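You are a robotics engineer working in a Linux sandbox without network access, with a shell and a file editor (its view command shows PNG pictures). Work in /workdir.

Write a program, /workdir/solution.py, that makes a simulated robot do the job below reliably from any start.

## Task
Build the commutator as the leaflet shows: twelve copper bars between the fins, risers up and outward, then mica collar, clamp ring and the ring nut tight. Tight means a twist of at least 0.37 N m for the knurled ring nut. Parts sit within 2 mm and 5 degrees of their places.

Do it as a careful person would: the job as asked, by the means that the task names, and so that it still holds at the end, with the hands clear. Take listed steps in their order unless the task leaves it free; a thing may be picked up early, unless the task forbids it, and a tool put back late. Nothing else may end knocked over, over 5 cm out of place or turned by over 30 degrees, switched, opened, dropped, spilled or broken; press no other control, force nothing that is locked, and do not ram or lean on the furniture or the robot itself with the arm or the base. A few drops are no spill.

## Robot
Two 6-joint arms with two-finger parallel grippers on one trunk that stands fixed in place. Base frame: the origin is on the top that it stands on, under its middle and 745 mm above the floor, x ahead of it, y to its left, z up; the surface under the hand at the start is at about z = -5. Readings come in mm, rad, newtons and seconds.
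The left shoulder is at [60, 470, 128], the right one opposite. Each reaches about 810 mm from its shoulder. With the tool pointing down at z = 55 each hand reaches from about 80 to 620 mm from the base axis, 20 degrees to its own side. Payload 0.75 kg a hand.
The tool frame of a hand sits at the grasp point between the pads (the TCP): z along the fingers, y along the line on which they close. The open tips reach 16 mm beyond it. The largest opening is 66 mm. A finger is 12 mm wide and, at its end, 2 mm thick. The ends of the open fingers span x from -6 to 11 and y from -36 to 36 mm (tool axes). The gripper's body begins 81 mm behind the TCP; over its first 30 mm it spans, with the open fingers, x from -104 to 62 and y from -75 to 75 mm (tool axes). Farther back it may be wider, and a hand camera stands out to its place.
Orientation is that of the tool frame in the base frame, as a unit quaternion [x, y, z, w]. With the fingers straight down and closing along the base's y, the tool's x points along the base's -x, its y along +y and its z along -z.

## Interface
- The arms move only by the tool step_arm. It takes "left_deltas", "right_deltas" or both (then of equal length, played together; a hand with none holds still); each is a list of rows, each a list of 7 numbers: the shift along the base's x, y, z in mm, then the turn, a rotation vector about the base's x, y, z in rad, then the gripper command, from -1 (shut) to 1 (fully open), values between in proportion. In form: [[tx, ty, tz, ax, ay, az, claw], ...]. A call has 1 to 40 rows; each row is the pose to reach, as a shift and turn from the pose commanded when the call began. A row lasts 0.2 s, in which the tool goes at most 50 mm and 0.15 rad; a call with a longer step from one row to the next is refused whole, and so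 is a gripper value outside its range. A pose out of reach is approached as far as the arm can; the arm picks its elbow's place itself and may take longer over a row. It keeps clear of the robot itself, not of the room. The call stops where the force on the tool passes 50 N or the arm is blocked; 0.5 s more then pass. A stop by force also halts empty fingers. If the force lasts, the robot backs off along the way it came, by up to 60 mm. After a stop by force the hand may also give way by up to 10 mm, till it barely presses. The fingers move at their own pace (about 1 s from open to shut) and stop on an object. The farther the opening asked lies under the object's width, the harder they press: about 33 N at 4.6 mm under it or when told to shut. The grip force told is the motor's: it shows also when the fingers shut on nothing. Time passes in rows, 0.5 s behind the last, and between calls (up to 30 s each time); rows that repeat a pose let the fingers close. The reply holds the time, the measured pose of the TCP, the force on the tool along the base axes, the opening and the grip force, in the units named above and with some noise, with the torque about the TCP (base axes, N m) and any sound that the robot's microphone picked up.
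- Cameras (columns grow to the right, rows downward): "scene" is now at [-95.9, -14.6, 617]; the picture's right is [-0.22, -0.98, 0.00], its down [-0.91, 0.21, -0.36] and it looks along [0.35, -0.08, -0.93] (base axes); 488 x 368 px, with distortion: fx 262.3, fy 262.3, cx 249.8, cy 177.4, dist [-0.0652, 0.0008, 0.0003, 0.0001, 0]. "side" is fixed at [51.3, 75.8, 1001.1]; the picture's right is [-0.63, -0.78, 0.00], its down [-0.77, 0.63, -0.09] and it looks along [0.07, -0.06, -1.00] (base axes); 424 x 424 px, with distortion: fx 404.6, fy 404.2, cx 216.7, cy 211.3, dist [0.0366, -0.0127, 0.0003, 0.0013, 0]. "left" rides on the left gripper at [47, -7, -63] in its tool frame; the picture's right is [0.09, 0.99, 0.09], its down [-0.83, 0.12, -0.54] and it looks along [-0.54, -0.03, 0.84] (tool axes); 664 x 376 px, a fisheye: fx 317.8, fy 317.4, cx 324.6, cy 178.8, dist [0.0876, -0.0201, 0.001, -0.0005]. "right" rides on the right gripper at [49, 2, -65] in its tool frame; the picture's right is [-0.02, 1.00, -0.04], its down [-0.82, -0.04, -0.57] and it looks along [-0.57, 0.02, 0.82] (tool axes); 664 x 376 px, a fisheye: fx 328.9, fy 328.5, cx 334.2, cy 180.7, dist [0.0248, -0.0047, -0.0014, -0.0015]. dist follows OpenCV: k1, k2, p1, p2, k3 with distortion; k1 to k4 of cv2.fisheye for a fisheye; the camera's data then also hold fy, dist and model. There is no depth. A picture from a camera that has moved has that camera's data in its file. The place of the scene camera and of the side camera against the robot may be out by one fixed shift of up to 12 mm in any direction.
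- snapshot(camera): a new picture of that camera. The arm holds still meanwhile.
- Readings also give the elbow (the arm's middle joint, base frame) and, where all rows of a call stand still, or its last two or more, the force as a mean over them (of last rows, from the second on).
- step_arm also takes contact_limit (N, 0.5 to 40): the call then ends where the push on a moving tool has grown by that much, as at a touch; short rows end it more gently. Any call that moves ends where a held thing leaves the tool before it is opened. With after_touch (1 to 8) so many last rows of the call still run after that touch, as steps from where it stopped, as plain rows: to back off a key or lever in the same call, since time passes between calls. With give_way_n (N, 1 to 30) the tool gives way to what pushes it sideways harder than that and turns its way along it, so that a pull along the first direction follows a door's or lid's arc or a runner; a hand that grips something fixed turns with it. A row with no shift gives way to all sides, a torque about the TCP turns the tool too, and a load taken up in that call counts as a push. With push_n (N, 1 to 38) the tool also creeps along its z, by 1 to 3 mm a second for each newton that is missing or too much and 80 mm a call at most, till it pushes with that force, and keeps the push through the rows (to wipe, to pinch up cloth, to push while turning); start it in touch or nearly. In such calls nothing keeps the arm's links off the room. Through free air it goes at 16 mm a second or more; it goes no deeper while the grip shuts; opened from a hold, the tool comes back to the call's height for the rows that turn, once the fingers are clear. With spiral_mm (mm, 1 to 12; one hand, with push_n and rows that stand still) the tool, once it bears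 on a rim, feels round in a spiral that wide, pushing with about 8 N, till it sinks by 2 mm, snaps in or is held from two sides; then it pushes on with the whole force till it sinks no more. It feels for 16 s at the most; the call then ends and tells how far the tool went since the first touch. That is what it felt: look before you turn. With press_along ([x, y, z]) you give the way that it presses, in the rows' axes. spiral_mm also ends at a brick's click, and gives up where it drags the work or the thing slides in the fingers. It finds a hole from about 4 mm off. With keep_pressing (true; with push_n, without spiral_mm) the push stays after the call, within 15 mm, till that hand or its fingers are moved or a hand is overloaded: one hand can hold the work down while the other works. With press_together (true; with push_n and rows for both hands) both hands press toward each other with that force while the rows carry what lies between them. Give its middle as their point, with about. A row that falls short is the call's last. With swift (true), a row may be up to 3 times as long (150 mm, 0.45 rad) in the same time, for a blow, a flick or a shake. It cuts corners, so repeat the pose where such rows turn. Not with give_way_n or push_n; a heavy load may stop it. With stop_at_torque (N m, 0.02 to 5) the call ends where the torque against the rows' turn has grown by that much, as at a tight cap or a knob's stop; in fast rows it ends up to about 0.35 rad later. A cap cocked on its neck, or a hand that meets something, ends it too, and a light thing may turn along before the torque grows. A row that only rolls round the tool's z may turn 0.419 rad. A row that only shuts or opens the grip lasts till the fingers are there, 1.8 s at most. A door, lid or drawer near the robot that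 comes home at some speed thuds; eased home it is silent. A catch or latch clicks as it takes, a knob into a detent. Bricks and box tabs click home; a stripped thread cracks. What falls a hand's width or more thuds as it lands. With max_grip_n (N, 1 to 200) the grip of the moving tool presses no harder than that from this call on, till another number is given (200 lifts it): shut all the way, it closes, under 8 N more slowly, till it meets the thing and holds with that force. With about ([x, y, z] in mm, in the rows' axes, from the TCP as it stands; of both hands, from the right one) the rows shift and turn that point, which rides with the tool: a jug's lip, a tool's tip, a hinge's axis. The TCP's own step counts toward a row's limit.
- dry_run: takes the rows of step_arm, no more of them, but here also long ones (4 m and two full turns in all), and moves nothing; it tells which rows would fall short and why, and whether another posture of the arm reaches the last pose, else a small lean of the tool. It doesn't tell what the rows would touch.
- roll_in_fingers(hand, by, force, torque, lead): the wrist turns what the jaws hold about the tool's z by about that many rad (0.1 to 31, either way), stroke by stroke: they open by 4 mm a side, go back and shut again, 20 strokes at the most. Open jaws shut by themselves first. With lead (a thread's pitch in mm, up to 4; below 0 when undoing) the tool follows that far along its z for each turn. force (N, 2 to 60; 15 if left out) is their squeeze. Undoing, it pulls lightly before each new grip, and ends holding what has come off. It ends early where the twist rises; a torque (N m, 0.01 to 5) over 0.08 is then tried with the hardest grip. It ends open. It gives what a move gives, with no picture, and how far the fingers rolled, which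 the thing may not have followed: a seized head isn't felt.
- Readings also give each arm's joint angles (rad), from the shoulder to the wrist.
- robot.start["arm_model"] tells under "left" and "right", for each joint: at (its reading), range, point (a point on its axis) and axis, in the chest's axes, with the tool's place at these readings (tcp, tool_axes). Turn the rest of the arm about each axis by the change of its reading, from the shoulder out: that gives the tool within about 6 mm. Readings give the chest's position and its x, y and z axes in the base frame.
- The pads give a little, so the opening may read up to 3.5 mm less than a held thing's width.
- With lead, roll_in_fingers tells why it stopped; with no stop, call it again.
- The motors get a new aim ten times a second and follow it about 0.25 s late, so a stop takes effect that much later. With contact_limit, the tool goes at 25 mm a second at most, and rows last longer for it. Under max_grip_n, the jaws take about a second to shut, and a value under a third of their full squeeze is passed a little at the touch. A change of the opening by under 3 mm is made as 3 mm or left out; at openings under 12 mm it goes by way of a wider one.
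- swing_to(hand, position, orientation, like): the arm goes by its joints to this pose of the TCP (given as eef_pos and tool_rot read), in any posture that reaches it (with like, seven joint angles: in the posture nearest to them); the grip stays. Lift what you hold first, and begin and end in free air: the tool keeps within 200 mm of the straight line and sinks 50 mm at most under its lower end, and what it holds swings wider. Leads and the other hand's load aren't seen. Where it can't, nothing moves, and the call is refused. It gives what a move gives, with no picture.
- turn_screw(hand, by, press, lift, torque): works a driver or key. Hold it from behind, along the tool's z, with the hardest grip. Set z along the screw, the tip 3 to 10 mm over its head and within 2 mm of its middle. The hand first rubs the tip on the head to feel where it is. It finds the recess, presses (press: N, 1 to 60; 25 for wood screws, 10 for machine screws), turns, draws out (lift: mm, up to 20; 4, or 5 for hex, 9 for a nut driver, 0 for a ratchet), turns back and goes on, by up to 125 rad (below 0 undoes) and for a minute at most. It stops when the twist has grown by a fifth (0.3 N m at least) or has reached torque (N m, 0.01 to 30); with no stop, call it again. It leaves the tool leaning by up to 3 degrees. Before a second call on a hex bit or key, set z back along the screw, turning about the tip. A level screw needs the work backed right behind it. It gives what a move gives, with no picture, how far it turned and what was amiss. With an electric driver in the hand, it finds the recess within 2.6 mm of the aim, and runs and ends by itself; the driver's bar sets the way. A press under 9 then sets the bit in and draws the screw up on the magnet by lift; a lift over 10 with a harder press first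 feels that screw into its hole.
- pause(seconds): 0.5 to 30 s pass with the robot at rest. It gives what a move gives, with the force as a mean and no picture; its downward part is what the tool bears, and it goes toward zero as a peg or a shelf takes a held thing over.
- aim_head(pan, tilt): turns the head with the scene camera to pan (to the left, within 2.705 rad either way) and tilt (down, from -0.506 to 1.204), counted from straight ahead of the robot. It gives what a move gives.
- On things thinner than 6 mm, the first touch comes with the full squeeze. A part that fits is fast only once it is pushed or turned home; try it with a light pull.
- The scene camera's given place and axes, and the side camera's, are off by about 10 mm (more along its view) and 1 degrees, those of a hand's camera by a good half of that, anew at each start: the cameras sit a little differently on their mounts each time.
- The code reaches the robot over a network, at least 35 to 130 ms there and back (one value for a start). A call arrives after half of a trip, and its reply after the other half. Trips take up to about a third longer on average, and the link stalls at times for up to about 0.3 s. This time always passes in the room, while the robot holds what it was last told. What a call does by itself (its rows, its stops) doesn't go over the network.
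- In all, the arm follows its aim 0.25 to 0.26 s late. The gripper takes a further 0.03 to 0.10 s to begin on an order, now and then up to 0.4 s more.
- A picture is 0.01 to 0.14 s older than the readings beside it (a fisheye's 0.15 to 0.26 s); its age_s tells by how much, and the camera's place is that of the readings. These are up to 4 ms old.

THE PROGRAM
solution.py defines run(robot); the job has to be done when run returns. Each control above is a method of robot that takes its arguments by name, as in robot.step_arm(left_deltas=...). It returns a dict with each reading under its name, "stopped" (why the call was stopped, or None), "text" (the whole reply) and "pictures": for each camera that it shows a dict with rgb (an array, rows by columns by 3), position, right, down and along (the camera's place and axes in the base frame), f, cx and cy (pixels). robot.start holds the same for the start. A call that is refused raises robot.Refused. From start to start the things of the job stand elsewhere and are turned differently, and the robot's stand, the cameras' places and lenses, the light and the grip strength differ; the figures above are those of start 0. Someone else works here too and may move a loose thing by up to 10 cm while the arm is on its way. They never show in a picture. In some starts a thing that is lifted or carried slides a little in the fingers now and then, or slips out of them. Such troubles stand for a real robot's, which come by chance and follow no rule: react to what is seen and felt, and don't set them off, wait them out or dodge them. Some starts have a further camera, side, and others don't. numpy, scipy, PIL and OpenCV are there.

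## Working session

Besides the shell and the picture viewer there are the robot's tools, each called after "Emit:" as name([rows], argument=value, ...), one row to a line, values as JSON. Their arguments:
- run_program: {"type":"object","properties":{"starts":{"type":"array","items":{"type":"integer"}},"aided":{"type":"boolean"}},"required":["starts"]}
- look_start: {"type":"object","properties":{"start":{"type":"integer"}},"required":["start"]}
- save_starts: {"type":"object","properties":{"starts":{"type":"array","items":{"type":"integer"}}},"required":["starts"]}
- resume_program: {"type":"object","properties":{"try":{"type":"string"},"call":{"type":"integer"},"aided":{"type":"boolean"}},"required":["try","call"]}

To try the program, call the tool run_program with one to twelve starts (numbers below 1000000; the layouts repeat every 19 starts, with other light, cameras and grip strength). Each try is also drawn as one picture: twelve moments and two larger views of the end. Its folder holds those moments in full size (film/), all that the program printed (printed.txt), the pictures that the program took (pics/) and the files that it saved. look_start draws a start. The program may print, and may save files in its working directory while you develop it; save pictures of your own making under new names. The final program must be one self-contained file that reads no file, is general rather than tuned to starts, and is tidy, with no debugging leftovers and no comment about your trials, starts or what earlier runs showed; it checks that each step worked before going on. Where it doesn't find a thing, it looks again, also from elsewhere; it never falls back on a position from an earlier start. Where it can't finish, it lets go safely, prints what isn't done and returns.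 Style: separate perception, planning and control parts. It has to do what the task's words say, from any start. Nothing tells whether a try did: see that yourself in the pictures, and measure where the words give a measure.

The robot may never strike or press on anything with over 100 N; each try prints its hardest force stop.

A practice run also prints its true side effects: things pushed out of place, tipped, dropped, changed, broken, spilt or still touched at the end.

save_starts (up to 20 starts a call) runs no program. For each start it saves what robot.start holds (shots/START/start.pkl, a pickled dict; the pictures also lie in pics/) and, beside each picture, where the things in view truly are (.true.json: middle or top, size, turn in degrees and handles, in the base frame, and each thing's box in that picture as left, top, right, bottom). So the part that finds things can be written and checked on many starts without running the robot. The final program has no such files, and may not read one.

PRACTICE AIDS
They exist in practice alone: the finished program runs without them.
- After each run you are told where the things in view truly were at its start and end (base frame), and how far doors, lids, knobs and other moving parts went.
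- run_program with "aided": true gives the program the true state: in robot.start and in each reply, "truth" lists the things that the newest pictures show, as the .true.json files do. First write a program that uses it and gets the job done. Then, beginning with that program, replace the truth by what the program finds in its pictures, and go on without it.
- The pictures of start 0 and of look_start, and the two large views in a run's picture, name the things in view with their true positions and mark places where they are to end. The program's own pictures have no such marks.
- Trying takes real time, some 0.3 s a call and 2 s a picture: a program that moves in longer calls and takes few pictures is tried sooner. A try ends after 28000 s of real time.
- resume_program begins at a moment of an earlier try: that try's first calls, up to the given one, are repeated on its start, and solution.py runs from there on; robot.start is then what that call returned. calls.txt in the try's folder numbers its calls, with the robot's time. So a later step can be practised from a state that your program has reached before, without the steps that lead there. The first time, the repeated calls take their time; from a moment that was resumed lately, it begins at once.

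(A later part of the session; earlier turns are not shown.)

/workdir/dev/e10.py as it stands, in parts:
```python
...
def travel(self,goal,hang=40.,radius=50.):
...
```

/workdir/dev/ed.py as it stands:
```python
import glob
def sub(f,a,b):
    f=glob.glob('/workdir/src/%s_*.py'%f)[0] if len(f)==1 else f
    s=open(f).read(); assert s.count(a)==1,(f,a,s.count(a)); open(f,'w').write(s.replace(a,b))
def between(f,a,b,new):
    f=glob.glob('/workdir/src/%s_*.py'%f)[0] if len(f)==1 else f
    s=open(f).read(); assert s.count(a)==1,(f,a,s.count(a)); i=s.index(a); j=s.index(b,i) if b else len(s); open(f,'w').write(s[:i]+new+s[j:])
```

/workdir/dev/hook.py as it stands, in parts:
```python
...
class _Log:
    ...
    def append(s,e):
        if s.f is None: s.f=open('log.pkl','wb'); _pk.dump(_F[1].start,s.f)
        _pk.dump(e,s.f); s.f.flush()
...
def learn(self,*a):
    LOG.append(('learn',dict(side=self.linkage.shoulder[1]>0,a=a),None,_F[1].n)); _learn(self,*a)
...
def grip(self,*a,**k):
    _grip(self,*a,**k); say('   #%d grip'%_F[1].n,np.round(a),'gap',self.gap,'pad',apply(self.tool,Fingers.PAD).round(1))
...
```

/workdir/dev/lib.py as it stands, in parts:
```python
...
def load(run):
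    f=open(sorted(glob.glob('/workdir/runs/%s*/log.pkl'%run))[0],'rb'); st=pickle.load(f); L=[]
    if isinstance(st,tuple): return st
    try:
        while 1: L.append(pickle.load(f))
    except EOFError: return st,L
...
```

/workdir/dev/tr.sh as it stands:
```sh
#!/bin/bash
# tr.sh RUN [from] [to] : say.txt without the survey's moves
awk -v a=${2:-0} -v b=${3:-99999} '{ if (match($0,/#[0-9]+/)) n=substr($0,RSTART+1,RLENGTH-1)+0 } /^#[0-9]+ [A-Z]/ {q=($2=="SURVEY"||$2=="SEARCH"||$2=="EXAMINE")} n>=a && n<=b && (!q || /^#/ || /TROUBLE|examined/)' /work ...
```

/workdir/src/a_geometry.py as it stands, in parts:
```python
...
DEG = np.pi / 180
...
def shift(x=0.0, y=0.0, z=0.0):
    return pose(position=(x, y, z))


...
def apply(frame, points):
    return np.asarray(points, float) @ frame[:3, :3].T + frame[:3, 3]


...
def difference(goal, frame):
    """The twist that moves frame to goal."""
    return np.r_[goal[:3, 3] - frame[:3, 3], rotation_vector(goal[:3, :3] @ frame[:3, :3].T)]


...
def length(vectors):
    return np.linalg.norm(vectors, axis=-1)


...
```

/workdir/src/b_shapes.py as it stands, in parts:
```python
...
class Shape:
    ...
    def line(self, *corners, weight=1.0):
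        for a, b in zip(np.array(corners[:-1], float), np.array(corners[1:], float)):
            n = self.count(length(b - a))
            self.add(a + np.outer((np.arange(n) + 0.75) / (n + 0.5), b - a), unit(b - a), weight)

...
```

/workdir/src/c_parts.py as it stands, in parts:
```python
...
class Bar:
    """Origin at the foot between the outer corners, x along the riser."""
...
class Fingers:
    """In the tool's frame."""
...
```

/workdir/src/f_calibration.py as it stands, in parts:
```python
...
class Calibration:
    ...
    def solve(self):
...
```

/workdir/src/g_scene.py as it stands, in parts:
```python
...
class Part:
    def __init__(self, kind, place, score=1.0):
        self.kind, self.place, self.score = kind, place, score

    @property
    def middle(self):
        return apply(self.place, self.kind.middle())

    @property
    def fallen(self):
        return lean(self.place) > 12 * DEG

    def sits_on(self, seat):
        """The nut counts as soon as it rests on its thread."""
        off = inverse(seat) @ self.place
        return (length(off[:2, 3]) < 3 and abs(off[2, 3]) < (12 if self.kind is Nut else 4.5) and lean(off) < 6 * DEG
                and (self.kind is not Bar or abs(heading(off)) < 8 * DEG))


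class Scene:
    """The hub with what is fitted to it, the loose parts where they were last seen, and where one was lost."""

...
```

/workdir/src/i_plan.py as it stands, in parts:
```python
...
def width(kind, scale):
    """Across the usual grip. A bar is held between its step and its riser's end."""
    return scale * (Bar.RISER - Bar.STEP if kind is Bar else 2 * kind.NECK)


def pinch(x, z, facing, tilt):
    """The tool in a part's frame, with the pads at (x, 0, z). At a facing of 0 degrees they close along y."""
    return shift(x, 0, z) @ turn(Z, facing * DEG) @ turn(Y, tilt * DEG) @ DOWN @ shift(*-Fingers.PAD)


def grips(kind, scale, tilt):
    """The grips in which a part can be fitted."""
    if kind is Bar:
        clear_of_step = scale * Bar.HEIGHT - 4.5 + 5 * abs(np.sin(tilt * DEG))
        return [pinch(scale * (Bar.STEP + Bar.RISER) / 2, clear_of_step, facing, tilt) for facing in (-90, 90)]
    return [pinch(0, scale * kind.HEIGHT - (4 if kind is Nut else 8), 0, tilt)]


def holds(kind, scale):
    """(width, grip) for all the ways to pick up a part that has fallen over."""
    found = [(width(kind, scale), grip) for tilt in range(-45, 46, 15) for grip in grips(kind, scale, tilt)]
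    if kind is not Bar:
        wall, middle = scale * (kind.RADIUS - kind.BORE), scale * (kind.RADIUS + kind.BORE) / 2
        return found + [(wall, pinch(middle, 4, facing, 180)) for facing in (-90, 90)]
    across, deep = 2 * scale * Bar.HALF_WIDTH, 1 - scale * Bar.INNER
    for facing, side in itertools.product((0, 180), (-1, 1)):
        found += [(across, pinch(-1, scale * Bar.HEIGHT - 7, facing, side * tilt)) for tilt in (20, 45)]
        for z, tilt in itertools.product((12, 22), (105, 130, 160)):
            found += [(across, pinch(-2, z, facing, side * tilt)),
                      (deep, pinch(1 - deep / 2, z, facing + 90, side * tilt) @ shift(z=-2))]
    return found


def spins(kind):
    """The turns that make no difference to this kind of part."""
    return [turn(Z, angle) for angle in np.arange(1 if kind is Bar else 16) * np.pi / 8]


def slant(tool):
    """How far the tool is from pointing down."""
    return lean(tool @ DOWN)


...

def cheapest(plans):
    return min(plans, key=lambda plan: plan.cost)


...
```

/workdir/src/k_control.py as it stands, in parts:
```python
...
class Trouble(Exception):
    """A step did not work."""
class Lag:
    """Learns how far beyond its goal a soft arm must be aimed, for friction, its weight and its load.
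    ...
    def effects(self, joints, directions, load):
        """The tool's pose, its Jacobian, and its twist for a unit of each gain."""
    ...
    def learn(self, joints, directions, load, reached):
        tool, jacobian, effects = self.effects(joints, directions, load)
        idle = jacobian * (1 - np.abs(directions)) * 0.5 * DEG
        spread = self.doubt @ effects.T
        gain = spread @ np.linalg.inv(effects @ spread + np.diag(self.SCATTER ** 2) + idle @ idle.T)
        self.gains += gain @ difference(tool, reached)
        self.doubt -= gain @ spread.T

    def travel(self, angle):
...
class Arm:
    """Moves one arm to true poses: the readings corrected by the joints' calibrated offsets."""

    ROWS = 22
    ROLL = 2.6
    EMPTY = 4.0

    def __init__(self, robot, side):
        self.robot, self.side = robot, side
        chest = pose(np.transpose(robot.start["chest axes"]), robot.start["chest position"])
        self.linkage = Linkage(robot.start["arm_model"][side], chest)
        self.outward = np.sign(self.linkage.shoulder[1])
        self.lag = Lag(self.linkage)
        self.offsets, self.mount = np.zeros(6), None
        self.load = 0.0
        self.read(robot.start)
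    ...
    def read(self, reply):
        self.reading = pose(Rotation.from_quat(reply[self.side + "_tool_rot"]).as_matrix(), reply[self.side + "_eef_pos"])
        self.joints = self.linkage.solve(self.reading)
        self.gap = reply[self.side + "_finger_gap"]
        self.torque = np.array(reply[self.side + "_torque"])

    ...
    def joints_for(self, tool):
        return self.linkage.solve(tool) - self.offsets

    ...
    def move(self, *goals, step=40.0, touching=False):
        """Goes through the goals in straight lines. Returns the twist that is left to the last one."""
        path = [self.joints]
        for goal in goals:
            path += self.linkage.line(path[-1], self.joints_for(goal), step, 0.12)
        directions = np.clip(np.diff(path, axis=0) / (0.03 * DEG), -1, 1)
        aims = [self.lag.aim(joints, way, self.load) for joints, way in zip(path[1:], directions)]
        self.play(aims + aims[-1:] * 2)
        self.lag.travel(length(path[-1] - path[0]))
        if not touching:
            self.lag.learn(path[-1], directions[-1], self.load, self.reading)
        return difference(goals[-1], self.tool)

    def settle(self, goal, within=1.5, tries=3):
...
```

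```bash
cd /workdir && cat > tmp/t.py <<'E'
import sys; exec(open('dev/lib.py').read())
for run in sys.argv[1:]:
    st,LOG=load(run)
    class Rb: start=st
    arms={s:Arm(Rb,s) for s in('left','right')}
    last={s:a.joints for s,a in arms.items()}; M=[];R=[]; asym={'left':[],'right':[]}
    pend=None
    for k,kw,r,n in LOG:
        if k=='learn': pend=kw
        if k=='move':
            a=arms[kw['side']]; a.lag.travel(length(kw['q']-last[a.side])); last[a.side]=kw['q']
            if pend:
                j,d,l,reached=pend['a']; tool,J,E=a.lag.effects(j,d,l); idle=J*(1-abs(d))*.5*DEG
                S=E@a.lag.doubt@E.T+np.diag(Lag.SCATTER**2)+idle@idle.T; e=difference(tool,reached)
                M.append((np.sqrt(abs(e@np.linalg.solve(S,e))),length(e[:3]),np.degrees(length(e[3:])),n))
                a.lag.learn(*pend['a']); P=a.lag.doubt; sd=np.sqrt(abs(np.diag(P))); asym[a.side].append(abs((P-P.T)/np.outer(sd,sd)).max())
            pend=None
    M=np.array(M); print(run,len(M),'maha',M[M[:,0].argsort()[-3:]].round(1).tolist(),'mm',M[M[:,1].argsort()[-4:]].round(1).tolist())
    print('   asym',{s:(len(v),['%.0e'%x for x in v[::30]+v[-1:]]) for s,v in asym.items()})
E
python tmp/t.py 022_start13 022_start16 022_start4 020_start15 020_start11; grep -n "TROUBLE" -B6 runs/022_start4/say.txt runs/022_start13/say.txt | grep -B6 "not where" | cut -d- -f3- | cut -c1-200
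```

```text
022_start13 362 maha [[3.6, 3.0, 0.2, 189.0], [4.7, 3.4, 0.1, 491.0], [5.1, 2.9, 0.5, 494.0]] mm [[4.7, 3.4, 0.1, 491.0], [0.6, 3.4, 0.2, 801.0], [3.6, 3.5, 0.4, 180.0], [3.0, 5.0, 0.2, 17.0]]
   asym {'left': (157, ['2e-16', '9e-12', '2e-07', '1e-03', '2e+00', '3e+08', '9e+09']), 'right': (205, ['2e-16', '2e-12', '2e-09', '5e-06', '1e-02', '2e+04', '2e+10', '4e+09'])}
022_start16 471 maha [[12.9, 5.6, 2.4, 679.0], [22.0, 30.9, 6.4, 675.0], [34.2, 29.2, 5.9, 676.0]] mm [[12.9, 5.6, 2.4, 679.0], [0.0, 12.4, 1.0, 1195.0], [34.2, 29.2, 5.9, 676.0], [22.0, 30.9, 6.4, 675.0]]
   asym {'left': (198, ['2e-16', '3e-12', '1e-08', '5e-05', '8e-02', '9e+06', '1e+06', '1e+09']), 'right': (273, ['9e-17', '1e-12', '4e-10', '8e-07', '9e-03', '4e+03', '7e+10', '7e+10', '8e+10', '4e+10', '3e+10'])}
022_start4 314 maha [[5.9, 3.8, 0.3, 237.0], [6.5, 5.1, 0.4, 101.0], [8.0, 4.9, 1.0, 428.0]] mm [[0.0, 3.9, 0.4, 823.0], [8.0, 4.9, 1.0, 428.0], [6.5, 5.1, 0.4, 101.0], [0.0, 14.5, 3.7, 824.0]]
   asym {'left': (135, ['2e-16', '8e-13', '2e-09', '1e-05', '8e-02', '2e+00']), 'right': (179, ['1e-16', '6e-12', '1e-08', '4e-05', '1e+00', '2e+07', '6e+08'])}
020_start15 178 maha [[5.0, 3.5, 0.4, 347.0], [5.1, 3.2, 0.6, 310.0], [5.7, 4.0, 0.4, 303.0]] mm [[5.0, 3.5, 0.4, 347.0], [3.2, 3.5, 0.4, 257.0], [2.9, 3.9, 0.7, 15.0], [5.7, 4.0, 0.4, 303.0]]
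   asym {'left': (91, ['1e-16', '8e-13', '2e-09', '2e-06', '2e-06']), 'right': (87, ['2e-16', '8e-13', '8e-10', '8e-08'])}
020_start11 231 maha [[4.2, 3.5, 0.3, 358.0], [4.4, 2.0, 0.5, 419.0], [5.5, 4.1, 0.3, 99.0]] mm [[4.2, 3.5, 0.3, 358.0], [5.5, 4.1, 0.3, 99.0], [3.0, 4.2, 0.5, 34.0], [4.2, 5.0, 0.2, 13.0]]
   asym {'left': (98, ['1e-16', '2e-12', '2e-08', '2e-05', '4e-05']), 'right': (133, ['9e-17', '1e-12', '1e-09', '8e-07', '1e-04', '2e-04'])}
   examined [ 423. -219.    5.] True
#492 CHOOSE  mica collar 
   plan right 7.1 [ 422.8 -219.2   -4.4   -0.3    0.2  120. ] lean 0 tilt 0 slant 0 width 31.0 47 roll -2.62 -> [316.9 -43.8  51.4   0.    0.   64.4] -0.06 slack 84.0
#492 TAKE 
   #493 r move [ 419.4 -219.3   77.4] left [ 1.3  0.4  0.   0.   0.1 -0.2] F [8.9, 5.8, -0.8] gap 66.0 Tz -0.13 
   #494 find 532 score 0.03 sight 353 [ 425.7 -210.    -4.5    0.7   -0.5  120. ] vs exp [ 6.5 -7.1 -0.1  0.5 -1.1 -0. ]
runs/022_start4/say.txt:563:TROUBLE a mica collar is not where it was seen

   examined [213. 112.   5.] True
#382 CHOOSE  copper bar 
   plan left 13.43 [205.1  87.2   0.7   8.7  56.6 171.3] lean 90 tilt 105 slant 22 width 15.4 23 roll -2.48 RESCUE
#382 TAKE 
   #383 l move [226.6  96.3  44. ] left [ 0.2  0.  -0.5  0.1  0.1 -0. ] F [0.0, 0.6, 2.1] gap 35.7 Tz 0.05 
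   #384 find 386 score 0.12 sight 105 [197.5  98.1  10.6   9.4  56.5 170.6] vs exp [11.6  6.9  9.7  0.1 -0.7 -3.5]
runs/022_start13/say.txt:424:TROUBLE a copper bar is not where it was seen
```

```bash
cd /workdir && dev/tr.sh 022_start16 790 1075 | grep -v " move .* gap 6[56]" | head -120
```

```text
 #790 r move [419.1 -240.2 23.6] left [-0.6 0.9 -0.8 -0.1 -0.1 -0.1] F [1.5, 1.1, 3.8] gap 59.7 
 #791 find 288 score 0.50 sight 179 [419.3 -244. -10.1 0.2 -0.5 0.] vs exp [0.1 -0.7 1.3 0.6 0.5 0.]
 #792 r move [419.4 -241.2 9.] left [-0.1 1.3 -0.1 -0. 0.1 -0.3] F [0.5, 1.2, 2.9] gap 59.7 T
 #793 grip [0] gap 41.5 pad [419.9 -246.1 -2.6]
 #794 r move [419.9 -243.1 30.4] left [-0.5 0.2 0.6 -0.1 0.2 -0.] F [0.3, 0.8, -7.3] gap 41.5 
#794 SLIP_ON 
DROPPED ring nut 0.12 [417.91 -245.7 114.75]
TROUBLE let go ring nut no 5 at 0.12
#795 FREE
#795 RELEASE 
 #797 grip [8.] gap 8.1 pad [417.2 -249.2 103.9]
 #798 r move [417.6 -246. 136.9] left [0.1 1.3 0.7 0.4 -0.1 0.] F [-0.6, -0.9, -5.4] gap 8.1 
#798 SEEK ring nut
#798 SURVEY
#853 SEARCH 
#853 SUSPECTS ring nut 
 [[422.0, -250.0, -4.0], [528.0, 30.0, 62.0], [541.0, -185.0, 62.0], [286.0, -19.0, 63.0], [323.0, 33.0, 11.0]]
#853 EXAMINE ring nut 
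#867 SUSPECTS ring nut 
 [[420.0, -250.0, -4.0], [605.0, -164.0, 11.0], [342.0, -84.0, 12.0], [544.0, -172.0, 60.0], [590.0, -238.0, 64.0]]
#867 IDENTIFY ring nut 
 tumble 0.49 [419.8 -250. -9.2 -1.7 -0.2 -0.] lean 2
 examined [422. -250. -4.] True
#867 CHOOSE ring nut 
 plan right 8.87 [419.8 -250. -9.2 -1.7 -0.2 -0.] lean 2 tilt 0 slant 2 width 43.7 60 roll -2.62 -> [279.5 -25.5 69.9 0. 0. 53.1] 0.14 slack 82.0
#867 TAKE 
 #869 find 288 score 0.35 sight 175 [418.9 -250.7 -9.7 -1.2 -0.3 0.] vs exp [-0.9 -0.7 -0.4 0.1 0.5 0.]
 #870 r move [415.2 -250.9 25.4] left [0.5 2.4 0.6 0.1 -0.2 0.] F [0.8, 1.3, 3.5] gap 60.0 
 #871 r move [415.2 -250.9 25.4] left [0.5 -0.9 0.6 -0.1 0.1 0.] F [-7.2, -4.8, 1.7] gap 60.0 
 #872 find 288 score 0.39 sight 179 [418.4 -250.3 -10.7 -0.9 -1.5 0.] vs exp [-0.5 0.5 -1. 1.2 0.3 -0.]
 #873 r move [415.1 -250.8 8.4] left [-1. 0.2 -1.1 0.2 0.1 -0.2] F [0.6, 1.9, 3.3] gap 60.0 T
 #874 grip [0] gap 41.5 pad [419.6 -259.1 -2.1]
 #875 r move [416.5 -259.2 30.8] left [-1.7 0.3 -0.5 0.2 0.2 -0.1] F [0.5, -1.3, -7.5] gap 41.5 
#875 SLIP_ON 
 #878 r move [273.8 -19.2 120.9] left [-0.3 0.5 -1.9 -0. 0. -0.1] F [-6.2, -12.0, -2.5] gap 41.5 
 #879 r move [273.8 -19.2 113.9] left [0.9 0.1 0.8 -0.3 0.1 -0.3] F [2.2, 2.3, 2.6] gap 41.5 
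#879 SEE_HELD
 #880 find 288 score 0.05 sight 168 [274.5 -29. 92.2 2.7 1. 53.5] vs exp [-5.3 1.3 -1.2 1.5 2.7 0.]
 #880 find 288 score 0.03 sight 159 [274.3 -24.1 93.3 -6.7 -8.4 53.3] vs exp [-3. 4.4 0.1 -0.4 -0.5 0.]
 #880 find 288 score 0.18 sight 165 [270.5 -24.6 90.6 7.3 14. 53.5] vs exp [-2.1 7.1 -3.1 -2.7 6.1 0.]
 #880 find 288 score 0.10 sight 143 [274.4 -19.8 91.2 -11.2 -16.1 53.1] vs exp [-2. 6.9 -2.7 0.7 0.2 -0.]
 #880 find 288 score 0.09 sight 157 [277.3 -29. 94.6 13.8 14.9 53.8] vs exp [-1. -1. 0.9 2. 1. -0.]
 #881 r move [273.8 -19.2 109.9] left [-0.8 -0.3 -0.1 0.2 0.3 0.3] F [-2.8, -6.1, -1.8] gap 41.5 
 #882 r move [273.8 -19.2 97.9] left [0.6 -0. -5.2 -0.2 0.1 -0.4] F [2.3, 4.6, 11.6] gap 41.5 T
 #883 r move [273.8 -19.2 95.1] left [0.6 -0. -8. -0.4 0.2 -0.2] F [1.2, 3.0, 15.5] gap 41.5 T
 #884 r move [273.8 -19.2 113.9] left [-2.6 0.4 -1.9 -0. 0.2 -0.1] F [-1.6, -2.5, -5.7] gap 41.5 
 #885 r move [273.8 -19.2 113.9] left [1.2 -0.4 3. -0.1 -0.2 0.1] F [3.3, 4.7, -1.8] gap 41.5 
 #886 r move [273.8 -19.2 113.9] left [0.6 0. -0.6 0.2 -0.2 -0.3] F [-0.9, -1.7, -4.8] gap 41.5 
#886 SEE_HELD
 #887 find 288 score 0.06 sight 169 [274.8 -28.4 92.6 3.1 0.6 53.5] vs exp [-4.7 1.6 -2.3 2.2 2.1 -0.]
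 #887 find 288 score 0.04 sight 159 [274.8 -23.9 93.6 -6.1 -9.7 53.3] vs exp [-2.7 4.3 -1.1 1. -1.7 -0.]
 #887 find 288 score 0.19 sight 166 [270.1 -24.9 92.5 9.5 13.6 53.5] vs exp [-2.7 7.5 -2.7 -0.5 6.6 -0.1]
 #887 find 288 score 0.05 sight 144 [274.5 -22.1 93.7 -10.8 -16.6 53.2] vs exp [-3.2 5.6 -1. 1.4 -0.4 -0.]
 #887 find 288 score 0.10 sight 156 [277.4 -29.7 97. 13.9 16.1 53.8] vs exp [-1.8 -1.3 1.6 1.4 1.5 0.]
 #888 r move [273.8 -19.2 109.9] left [0. 0.2 2.4 -0.1 -0.1 0.1] F [0.7, 2.6, 1.9] gap 41.5 
 #889 r move [273.8 -19.2 109.9] left [1.6 -0.2 -0.1 0.4 -0. -0.1] F [-3.6, -10.7, -2.1] gap 41.5 
 #890 r move [273.8 -19.2 109.9] left [-0.9 -0.8 -0. -0.1 -0.1 -0.] F [6.0, 12.7, 0.1] gap 41.5 
 #891 r move [273.8 -19.2 109.9] left [-0.3 0.4 0. -0.2 0.1 0.4] F [7.2, 12.4, -0.4] gap 41.5 
 #892 r move [273.8 -19.2 97.9] left [0.5 1.2 -5.2 -0.1 0.1 -0.4] F [-5.4, -7.2, 5.2] gap 41.5 T
 #893 r move [273.8 -19.2 95.1] left [0.5 1.1 -8. -0.1 0.1 -0.2] F [-1.2, -2.4, 9.2] gap 41.5 T
 #894 r move [273.8 -19.2 113.9] left [-0.2 -1. -4.7 -0. -0. -0.] F [-1.7, -2.8, -5.7] gap 41.5 
 #895 r move [273.8 -19.2 113.9] left [0.6 0.7 3.4 0. -0.1 -0.] F [6.8, 13.0, 0.6] gap 41.5 
 #896 r move [273.8 -19.2 113.9] left [-0.6 -0.1 -1.6 -0. 0.2 -0.1] F [-4.7, -10.1, -2.4] gap 41.5 
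#896 SEE_HELD
 #897 find 288 score 0.11 sight 154 [282.7 -20.8 98.3 0.9 1.2 53.2] vs exp [5.2 0.7 2.5 0.2 1.7 0.]
 #897 find 288 score 0.03 sight 159 [276.2 -23.9 94.5 -7.2 -7.1 53.1] vs exp [-2.9 4.1 -1.1 -1.3 0.1 -0.]
 #897 find 288 score 0.11 sight 169 [272.5 -26.2 96.6 5. 14.3 53.2] vs exp [-3.8 5.7 0.3 -4.4 4.9 0.]
 #897 find 288 score 0.04 sight 143 [276.6 -22.5 94.3 -12.2 -16.8 53.] vs exp [-3.4 4.6 -1.4 0.6 -1.1 -0.]
 #897 find 288 score 0.09 sight 158 [279.4 -27.6 95.1 12.3 15. 53.5] vs exp [1. -0.7 -0.4 0.9 -0.1 -0.]
 #898 r move [273.8 -19.2 109.9] left [0.3 0.4 1.2 0.3 -0.1 0.1] F [1.0, 2.2, 2.0] gap 41.5 
 #899 r move [273.8 -19.2 109.9] left [0.2 -0.6 1.8 -0. -0. 0.] F [5.2, 10.9, -1.4] gap 41.5 
 #900 r move [273.8 -19.2 109.9] left [-1. 1. -0.7 0.1 0. 0.] F [-0.1, 1.3, -5.7] gap 41.5 
 #901 r move [273.8 -19.2 109.9] left [0.7 -1.7 -0.7 -0.4 -0.1 0.] F [-1.3, -3.1, -0.4] gap 41.5 
 #902 r move [273.8 -19.2 109.9] left [0.8 1.7 1.6 0.3 -0.3 -0.4] F [2.7, 7.1, 0.7] gap 41.5 
 #903 r move [273.8 -19.2 97.9] left [-0. -0.1 -5.4 -0.2 0.1 0.3] F [-0.2, -0.3, 7.2] gap 41.5 T
 #904 r move [273.8 -19.2 95.1] left [-0.1 -0.2 -8.1 -0.3 0.2 0.2] F [1.0, 0.8, 11.6] gap 41.5 T
TROUBLE the ring nut does not go over the shaft
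#904 FREE
#904 SET_DOWN
DROPPED ring nut 0.1 [274.82 -19.1 168.86]
TROUBLE let go ring nut no 6 at 0.10
#905 FREE
#905 RELEASE 
 #907 grip [8.] gap 8.1 pad [273.8 -21.3 158.9]
 #908 r move [275.4 -19.4 192.] left [-0.7 -0.2 -2. -0.2 0.3 0.1] F [-6.2, -12.8, -5.5] gap 8.1 
#908 SEEK ring nut
#908 SURVEY
#943 SEARCH 
#943 SUSPECTS ring nut 
 [[534.0, 24.0, 64.0], [540.0, -175.0, 62.0], [238.0, -79.0, -4.0], [226.0, 16.0, -4.0], [275.0, -30.0, 63.0]]
#943 EXAMINE ring nut 
 examined [534. 24. 64.] False
#943 EXAMINE ring nut 
 examined [540. -175. 62.] False
#944 EXAMINE ring nut 
#957 SUSPECTS ring nut 
 [[332.0, 30.0, 10.0], [374.0, -4.0, 63.0], [206.0, -141.0, -3.0], [403.0, -72.0, 63.0], [469.0, 41.0, -3.0]]
#957 IDENTIFY ring nut 
 tumble 0.18 [232.6 -84.5 -16.1 -56.5 -7.9 -168.2] lean 95
 examined [238. -79. -4.] False
#957 EXAMINE ring nut 
#970 SUSPECTS ring nut 
 [[86.0, 54.0, 61.0], [333.0, -79.0, 10.0], [267.0, -36.0, 62.0], [208.0, -141.0, -3.0], [-66.0, -16.0, 11.0]]
#970 IDENTIFY ring nut 
 tumble 0.14 [220.2 -0.4 4.3 -51.7 -6.6 8.9] lean 65
 examined [226. 16. -4.] False
#970 EXAMINE ring nut 
#985 SUSPECTS ring nut 
 [[256.0, -27.0, 63.0], [194.0, -143.0, 11.0], [67.0, -62.0, 62.0], [133.0, -224.0, -4.0], [149.0, -210.0, 11.0]]
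#985 IDENTIFY ring nut 
 tumble 0.00 [281.7 -20.8 16.7 -44.7 -21.5 -154.3] lean 60
 examined [275. -19. 16.] False
TROUBLE a ring nut is not to be found
#985 FREE
#985 RELEASE 
 #987 grip [66.] gap 65.8 pad [322.9 -10.5 119.4]
#988 SEEK ring nut
#988 SURVEY
#1043 SEARCH 
#1043 SUSPECTS ring nut 
```

```bash
cd /workdir && dev/tr.sh 022_start16 668 680; python - <<'E'
exec(open('dev/lib.py').read())
st,LOG=load('022_start16')
for k,kw,r,n in LOG:
    if k in('step_arm','snapshot') and n in (792,793,794,871,872,873,874,875): print(n,k,r['right_eef_pos'],r['right_joint angles'],r['right_wrist_force'],r['right_finger_gap'],np.round(kw.get('right_deltas',[0])[-1],2))
E
python dev/show.py 022_start16 2 1 872 880p; cp tmp/a.png tmp/b.png; python dev/show.py 022_start13 2 1 382 384; cp tmp/a.png tmp/c.png; python dev/show.py 022_start4 2 1 492 494; python -c "
import cv2,numpy as np
cv2.imwrite('tmp/a.png',np.vstack([cv2.imread('tmp/%s.png'%n) for n in 'bca']))"
```

```text
 #668 find 632 score 0.46 sight 368 [394.8 -147.7 -9.1 0.1 -0.5 0.] vs exp [-0.1 -0.3 0. 0.4 -0.1 -0.]
 #669 r move [394.9 -145. 16.4] left [-0.4 -0.6 -0.2 0. 0.1 0.2] F [1.5, 0.5, 2.9] gap 62.9 T
 #670 grip [0] gap 45.8 pad [394.7 -147.5 4.5]
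 #671 r move [394.7 -144.5 37.5] left [-0.8 -1. 1.6 0.1 -0.3 -0.1] F [-0.3, -0.6, -6.3] gap 45.8 
#671 SLIP_ON 
 #672 step_arm ['stopped in row 16 (right hand): the held thing left the tool; the commanded pose is now the measured one']
DROPPED clamp ring 0.76 [316.79 -60.68 133.81]
TROUBLE let go clamp ring no 4 at 0.76
#672 FREE
#672 RELEASE 
 #674 grip [8.] gap 8.1 pad [337. -86.9 119.6]
 #675 r move [337.9 -84.4 152.7] left [-19.7 23.9 -1.1 -0.2 0. -6.5] F [-0.7, -0.9, -5.4] gap 8.1 
#675 SEEK clamp ring
#675 SURVEY
792 step_arm [420.5, -243.6, 12.3] [0.536, 0.412, 0.0, 1.751, 0.065, 0.972, -1.066] [0.5, 1.2, 2.9] 59.7 [  2.46  -3.64 -15.2    0.01   0.01  -0.     0.81]
793 step_arm [420.8, -244.3, 11.6] [0.536, 0.414, 0.0, 1.751, 0.061, 0.97, -1.061] [1.8, 1.0, 5.6] 41.5 [ 0.  0.  0.  0.  0.  0. -1.]
794 step_arm [421.0, -244.3, 33.0] [0.534, 0.375, 0.0, 1.731, 0.058, 1.026, -1.061] [0.3, 0.8, -7.3] 41.5 [ 6.19  3.7  37.24  0.02 -0.04  0.   -1.  ]
871 step_arm [415.4, -251.1, 27.8] [0.534, 0.351, 0.0, 1.789, 0.044, 0.974, -2.621] [-7.2, -4.8, 1.7] 60.0 [ 3.75  9.33  5.15  0.01 -0.02 -0.    0.81]Traceback (most recent call last):
  File "<stdin>", line 4, in <module>
KeyError: 'right_eef_pos'
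```

View /workdir/tmp/a.png

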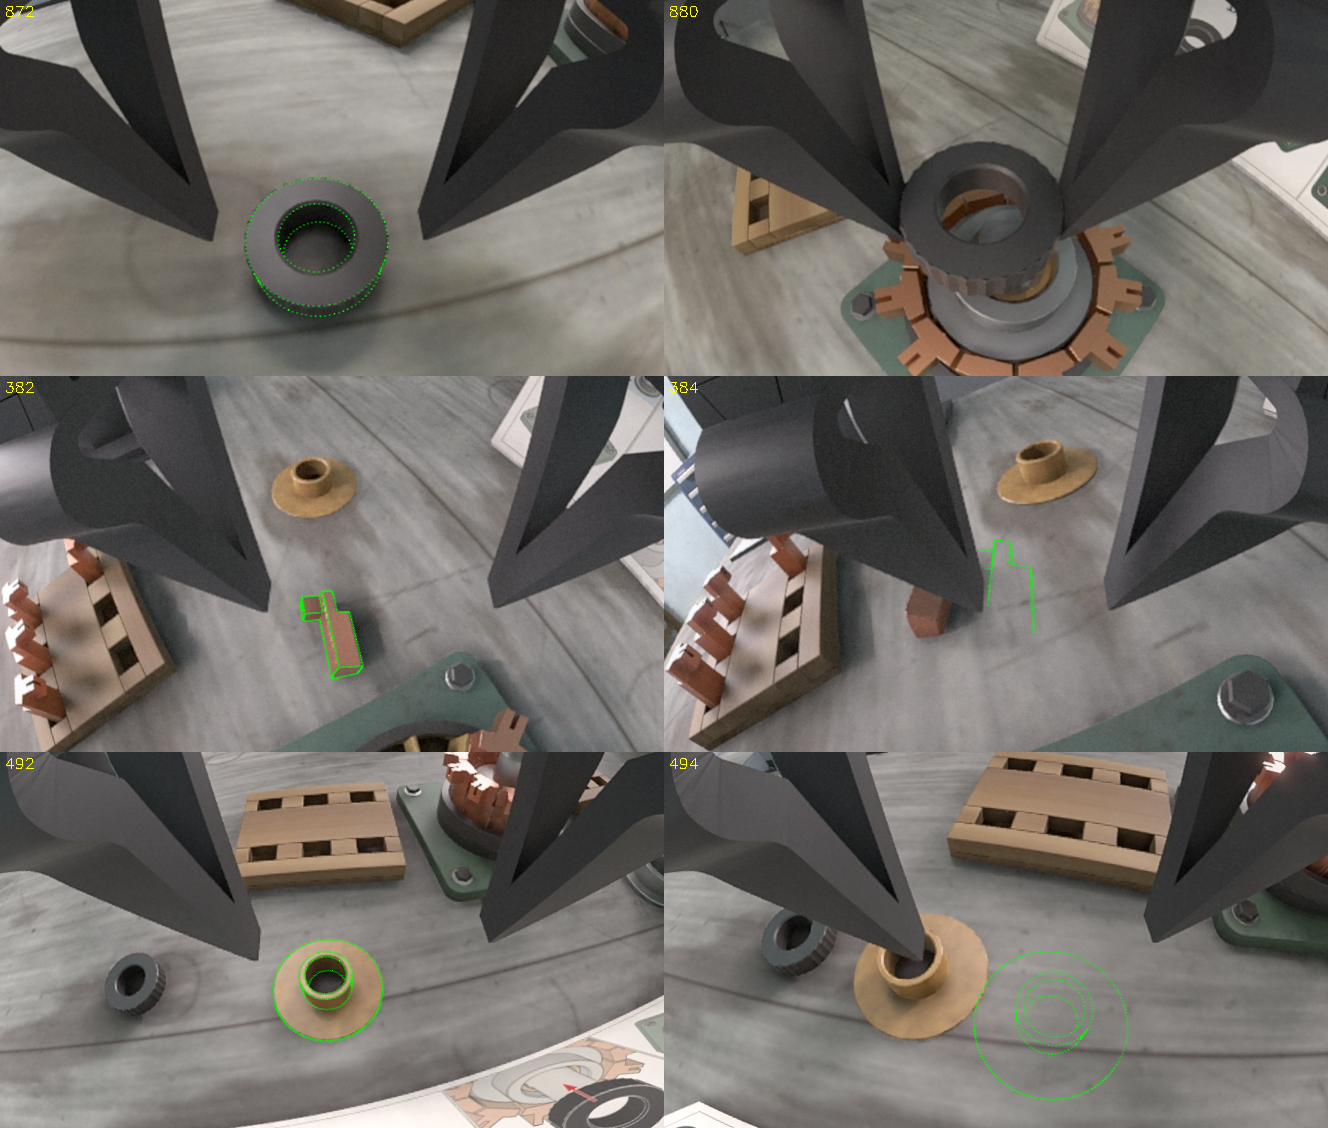

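```bash
cd /workdir && python - <<'E'
exec(open('dev/lib.py').read())
st,LOG=load('022_start16')
for k,kw,r,n in LOG:
    if k in('step_arm',) and n in (870,871,872,873,874,875): print(n,k,r['right_eef_pos'],r['right_joint angles'],r['right_wrist_force'],r['right_finger_gap'],np.round(kw.get('right_deltas',[0]),1)[:,:3].tolist())
E
cat tmp/f3.py | head -50; cat tmp/f4.py | head -40
```

```text
870 step_arm [415.3, -254.3, 27.8] [0.529, 0.351, 0.0, 1.789, 0.044, 0.981, -2.628] [0.8, 1.3, 3.5] 60.0 [[1.4, -4.5, -16.1], [2.1, -5.2, -31.2], [2.8, -5.8, -46.2], [3.1, -6.1, -53.0], [3.1, -6.1, -53.0], [3.1, -6.1, -53.0]]
871 step_arm [415.4, -251.1, 27.8] [0.534, 0.351, 0.0, 1.789, 0.044, 0.974, -2.621] [-7.2, -4.8, 1.7] 60.0 [[3.8, 9.3, 5.1], [3.8, 9.3, 5.1], [3.8, 9.3, 5.1]]
873 step_arm [417.2, -252.1, 12.6] [0.524, 0.38, 0.0, 1.803, 0.063, 0.929, -2.646] [0.6, 1.9, 3.3] 60.0 [[-3.0, -7.4, -12.7], [-2.6, -7.8, -20.9], [-2.6, -7.8, -20.9], [-2.6, -7.8, -20.9]]
874 step_arm [417.4, -260.3, 11.9] [0.508, 0.379, 0.0, 1.81, 0.059, 0.937, -2.649] [-1.1, -2.2, 10.1] 41.5 [[0.0, 0.0, 0.0], [0.0, 0.0, 0.0], [0.0, 0.0, 0.0], [0.0, 0.0, 0.0], [0.0, 0.0, 0.0], [0.0, 0.0, 0.0]]
875 step_arm [418.7, -260.4, 34.4] [0.508, 0.339, 0.0, 1.784, 0.052, 1.002, -2.646] [0.5, -1.3, -7.5] 41.5 [[7.5, -1.6, 17.6], [7.4, -2.1, 23.1], [7.1, -2.1, 29.7], [6.8, -2.2, 35.2], [7.1, -2.8, 37.5], [7.1, -2.8, 37.5], [7.1, -2.8, 37.5]]
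__name__='x'
exec(open('/workdir/tmp/f1.py').read())
ims=[]; _t=tumble; LAST=[0]
def tumble(*a): LAST[0]=_t(*a); return LAST[0]
which=sys.argv[1]
for run in sys.argv[3:]:
    sc,look,surv,fallen=state(run); S=[look(n) for n in surv] if which=='r' else None
    for f in fallen:
        kind=kind_of(f['x']['name'])
        if (kind is Bar)!=(which=='b'): continue
        L=[look(n) for n in f['ns']]; c=np.array(f['x']['centre'],float); t=time.time()
        if kind is Bar and min(length(p.middle-c) for p in sc.loose)<17: continue
        rank=[int(length(p-c)) for p in sc.suspects(kind,S,c+[60,60,0])] if S else ''
        t1=time.time()
        spots=[p for p in sc.suspects(kind,L,c) if length(p-c)<30][:1]+[c]
        out=[]
        for p in spots:
            ok=sc.identify(kind,L,p); s,pl=LAST[0]; out.append((round(float(s),2),(apply(pl,kind.middle())-p).round().tolist(),round(np.degrees(lean(pl)))))
            if ok: break
        print(run,kind.NAME,f['ns'][0],rank,len(spots),out,'t %d %d'%(t1-t,time.time()-t1),flush=True)
        for v in L[:1]: v.rgb=v.raw; ims.append(draw(v,[(sc.shapes[kind],inverse(v.camera)@pl)],1.5 if kind is Bar else 1.1,(165,165),text='%s:%d %.2f'%(run[9:],v.n,s)))
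    pickle.dump([(p.kind.NAME,p.place) for p in sc.loose],open('/workdir/tmp/%s_%s.pkl'%(run,which),'wb'))
sheet(ims,8,'/workdir/tmp/%s.png'%sys.argv[2])
__name__='x'
exec(open('/workdir/tmp/f1.py').read())
np.set_printoptions(precision=1)
for f in sorted(glob.glob('/workdir/tmp/01[78]*_[br].pkl')):
    run=f.split('/')[-1][:-6]
    sc,look,surv,fallen=state(run); arms=sorted({look(n).arm for n in (surv[0],surv[-1])},key=lambda a:a.side)
    P=Planner(arms,arms[0].robot.start['pictures']['scene']['position'])
    h=heading(sc.loose[0].place)
    sc.loose=[Part(Bar,shift(*p)@turn(Z,h)) for p in sc.pockets]; sc.note_racks()
    sc.loose=[Part(KN[a],b) for a,b in pickle.load(open(f,'rb'))]
    for part in list(sc.loose):
        if not part.fallen: continue
        t=time.time(); p=P.rescue(sc,part); out=[run,part.kind.NAME[:6],part.middle.round(),'lean',round(np.degrees(lean(part.place))),p.arm.side,'cost %.1f'%p.cost,'tilt',round(np.degrees(slant(p.grip))),'slant',round(np.degrees(slant(p.pick))),'w %.0f %.0f'%(p.width,p.opening)]
        if p.cost<1e4:
            if not p.from_above:
                q=P.handover(sc,p); out+=['HO %.1f'%q.cost,p.arm.joints_for(q.part.place@p.grip)[3:],q.arm.joints_for(q.pick)[3:]]; p=q
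            c=P.clearing(sc,p); o=sc.obstacles(); out+=['down',c[:2,3],'room %.0f'%(length(o[:,:2]-c[:2,3])-o[:,2]).min(),'%.1f'%P.strain(p.arm,c@p.grip,p.opening,sc)]
        print(*out,'t %.1f'%(time.time()-t))
```

```bash
cd /workdir && cp -r src src_ctx5a && python - <<'E'
exec(open('dev/ed.py').read())
sub('k','''        self.doubt -= gain @ spread.T
''','''        doubt = self.doubt - gain @ spread.T
        self.doubt = (doubt + doubt.T) / 2
''')
sub('k','''    EMPTY = 4.0
''','''    EMPTY = 4.0
    SINKING_STEP, HELD_UP = 12.0, 12.0
''')
sub('k','''        for goal in goals:
            path += self.linkage.line(path[-1], self.joints_for(goal), step, 0.12)
''','''        for start, goal in zip((self.tool, *goals), goals):
            sinking = goal[2, 3] < start[2, 3] - 10
            path += self.linkage.line(path[-1], self.joints_for(goal), min(step, self.SINKING_STEP) if sinking else step, 0.12)
''')
sub('k','''        if not touching:
            self.lag.learn(path[-1], directions[-1], self.load, self.reading)
        return difference(goals[-1], self.tool)
''','''        left = difference(goals[-1], self.tool)
        if not touching:
            if length(left[:3]) > self.HELD_UP:
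                raise Trouble(f"something holds up the {self.side} hand")
            self.lag.learn(path[-1], directions[-1], self.load, self.reading)
        return left
''')
# plan
between('i','def holds(kind, scale):','def spins','''def holds(kind, scale):
    """(width, grip) for all the ways to pick up a part that has fallen over."""
    found = [(width(kind, scale), grip) for tilt in range(-45, 46, 15) for grip in grips(kind, scale, tilt)]
    if kind is not Bar:
        wall, middle = scale * (kind.RADIUS - kind.BORE), scale * (kind.RADIUS + kind.BORE) / 2
        return found + [(wall, pinch(middle, 4, facing, tilt)) for facing in (-90, 90) for tilt in (150, 180, 210)]
    across, deep = 2 * scale * Bar.HALF_WIDTH, 1 - scale * Bar.INNER
    for facing, side, tilt in itertools.product((0, 180), (-1, 1), (20, 45, 65, 85, 105, 130, 160)):
        found += [(across, pinch(-2, z, facing, side * tilt)) for z in (12, 22, scale * Bar.HEIGHT - 7)]
        if tilt > 80:
            found += [(deep, pinch(1 - deep / 2, z, facing + 90, side * tilt) @ shift(z=-2)) for z in (12, 22)]
    return found


''')
between('i','''    @property
    def from_above''','def cheapest','''    @property
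    def pinched(self):
        """The point of the part that lies between the pads."""
        return apply(self.grip, Fingers.PAD)

    @property
    def from_above(self):
        """Whether the part can be stood upright in this grip."""
        return slant(self.grip) < 55 * DEG and self.pinched[2] > self.part.kind.middle()[2]

    @property
    def from_below(self):
        """Whether this grip leaves room for the other hand to take the part from above."""
        return slant(self.grip) > 95 * DEG and self.pinched[2] < self.part.kind.middle()[2]


''')
E
grep -n "from_above" src/*.py
```

```text
src/i_plan.py:66:    def from_above(self):
src/i_plan.py:188:            if plan.cost < self.IMPOSSIBLE and not plan.from_above:
src/i_plan.py:208:        attitude = np.eye(4) if plan.from_above else pose((plan.part.place @ plan.spin)[:3, :3])
src/m_builder.py:87:            if not plan.from_above:
```

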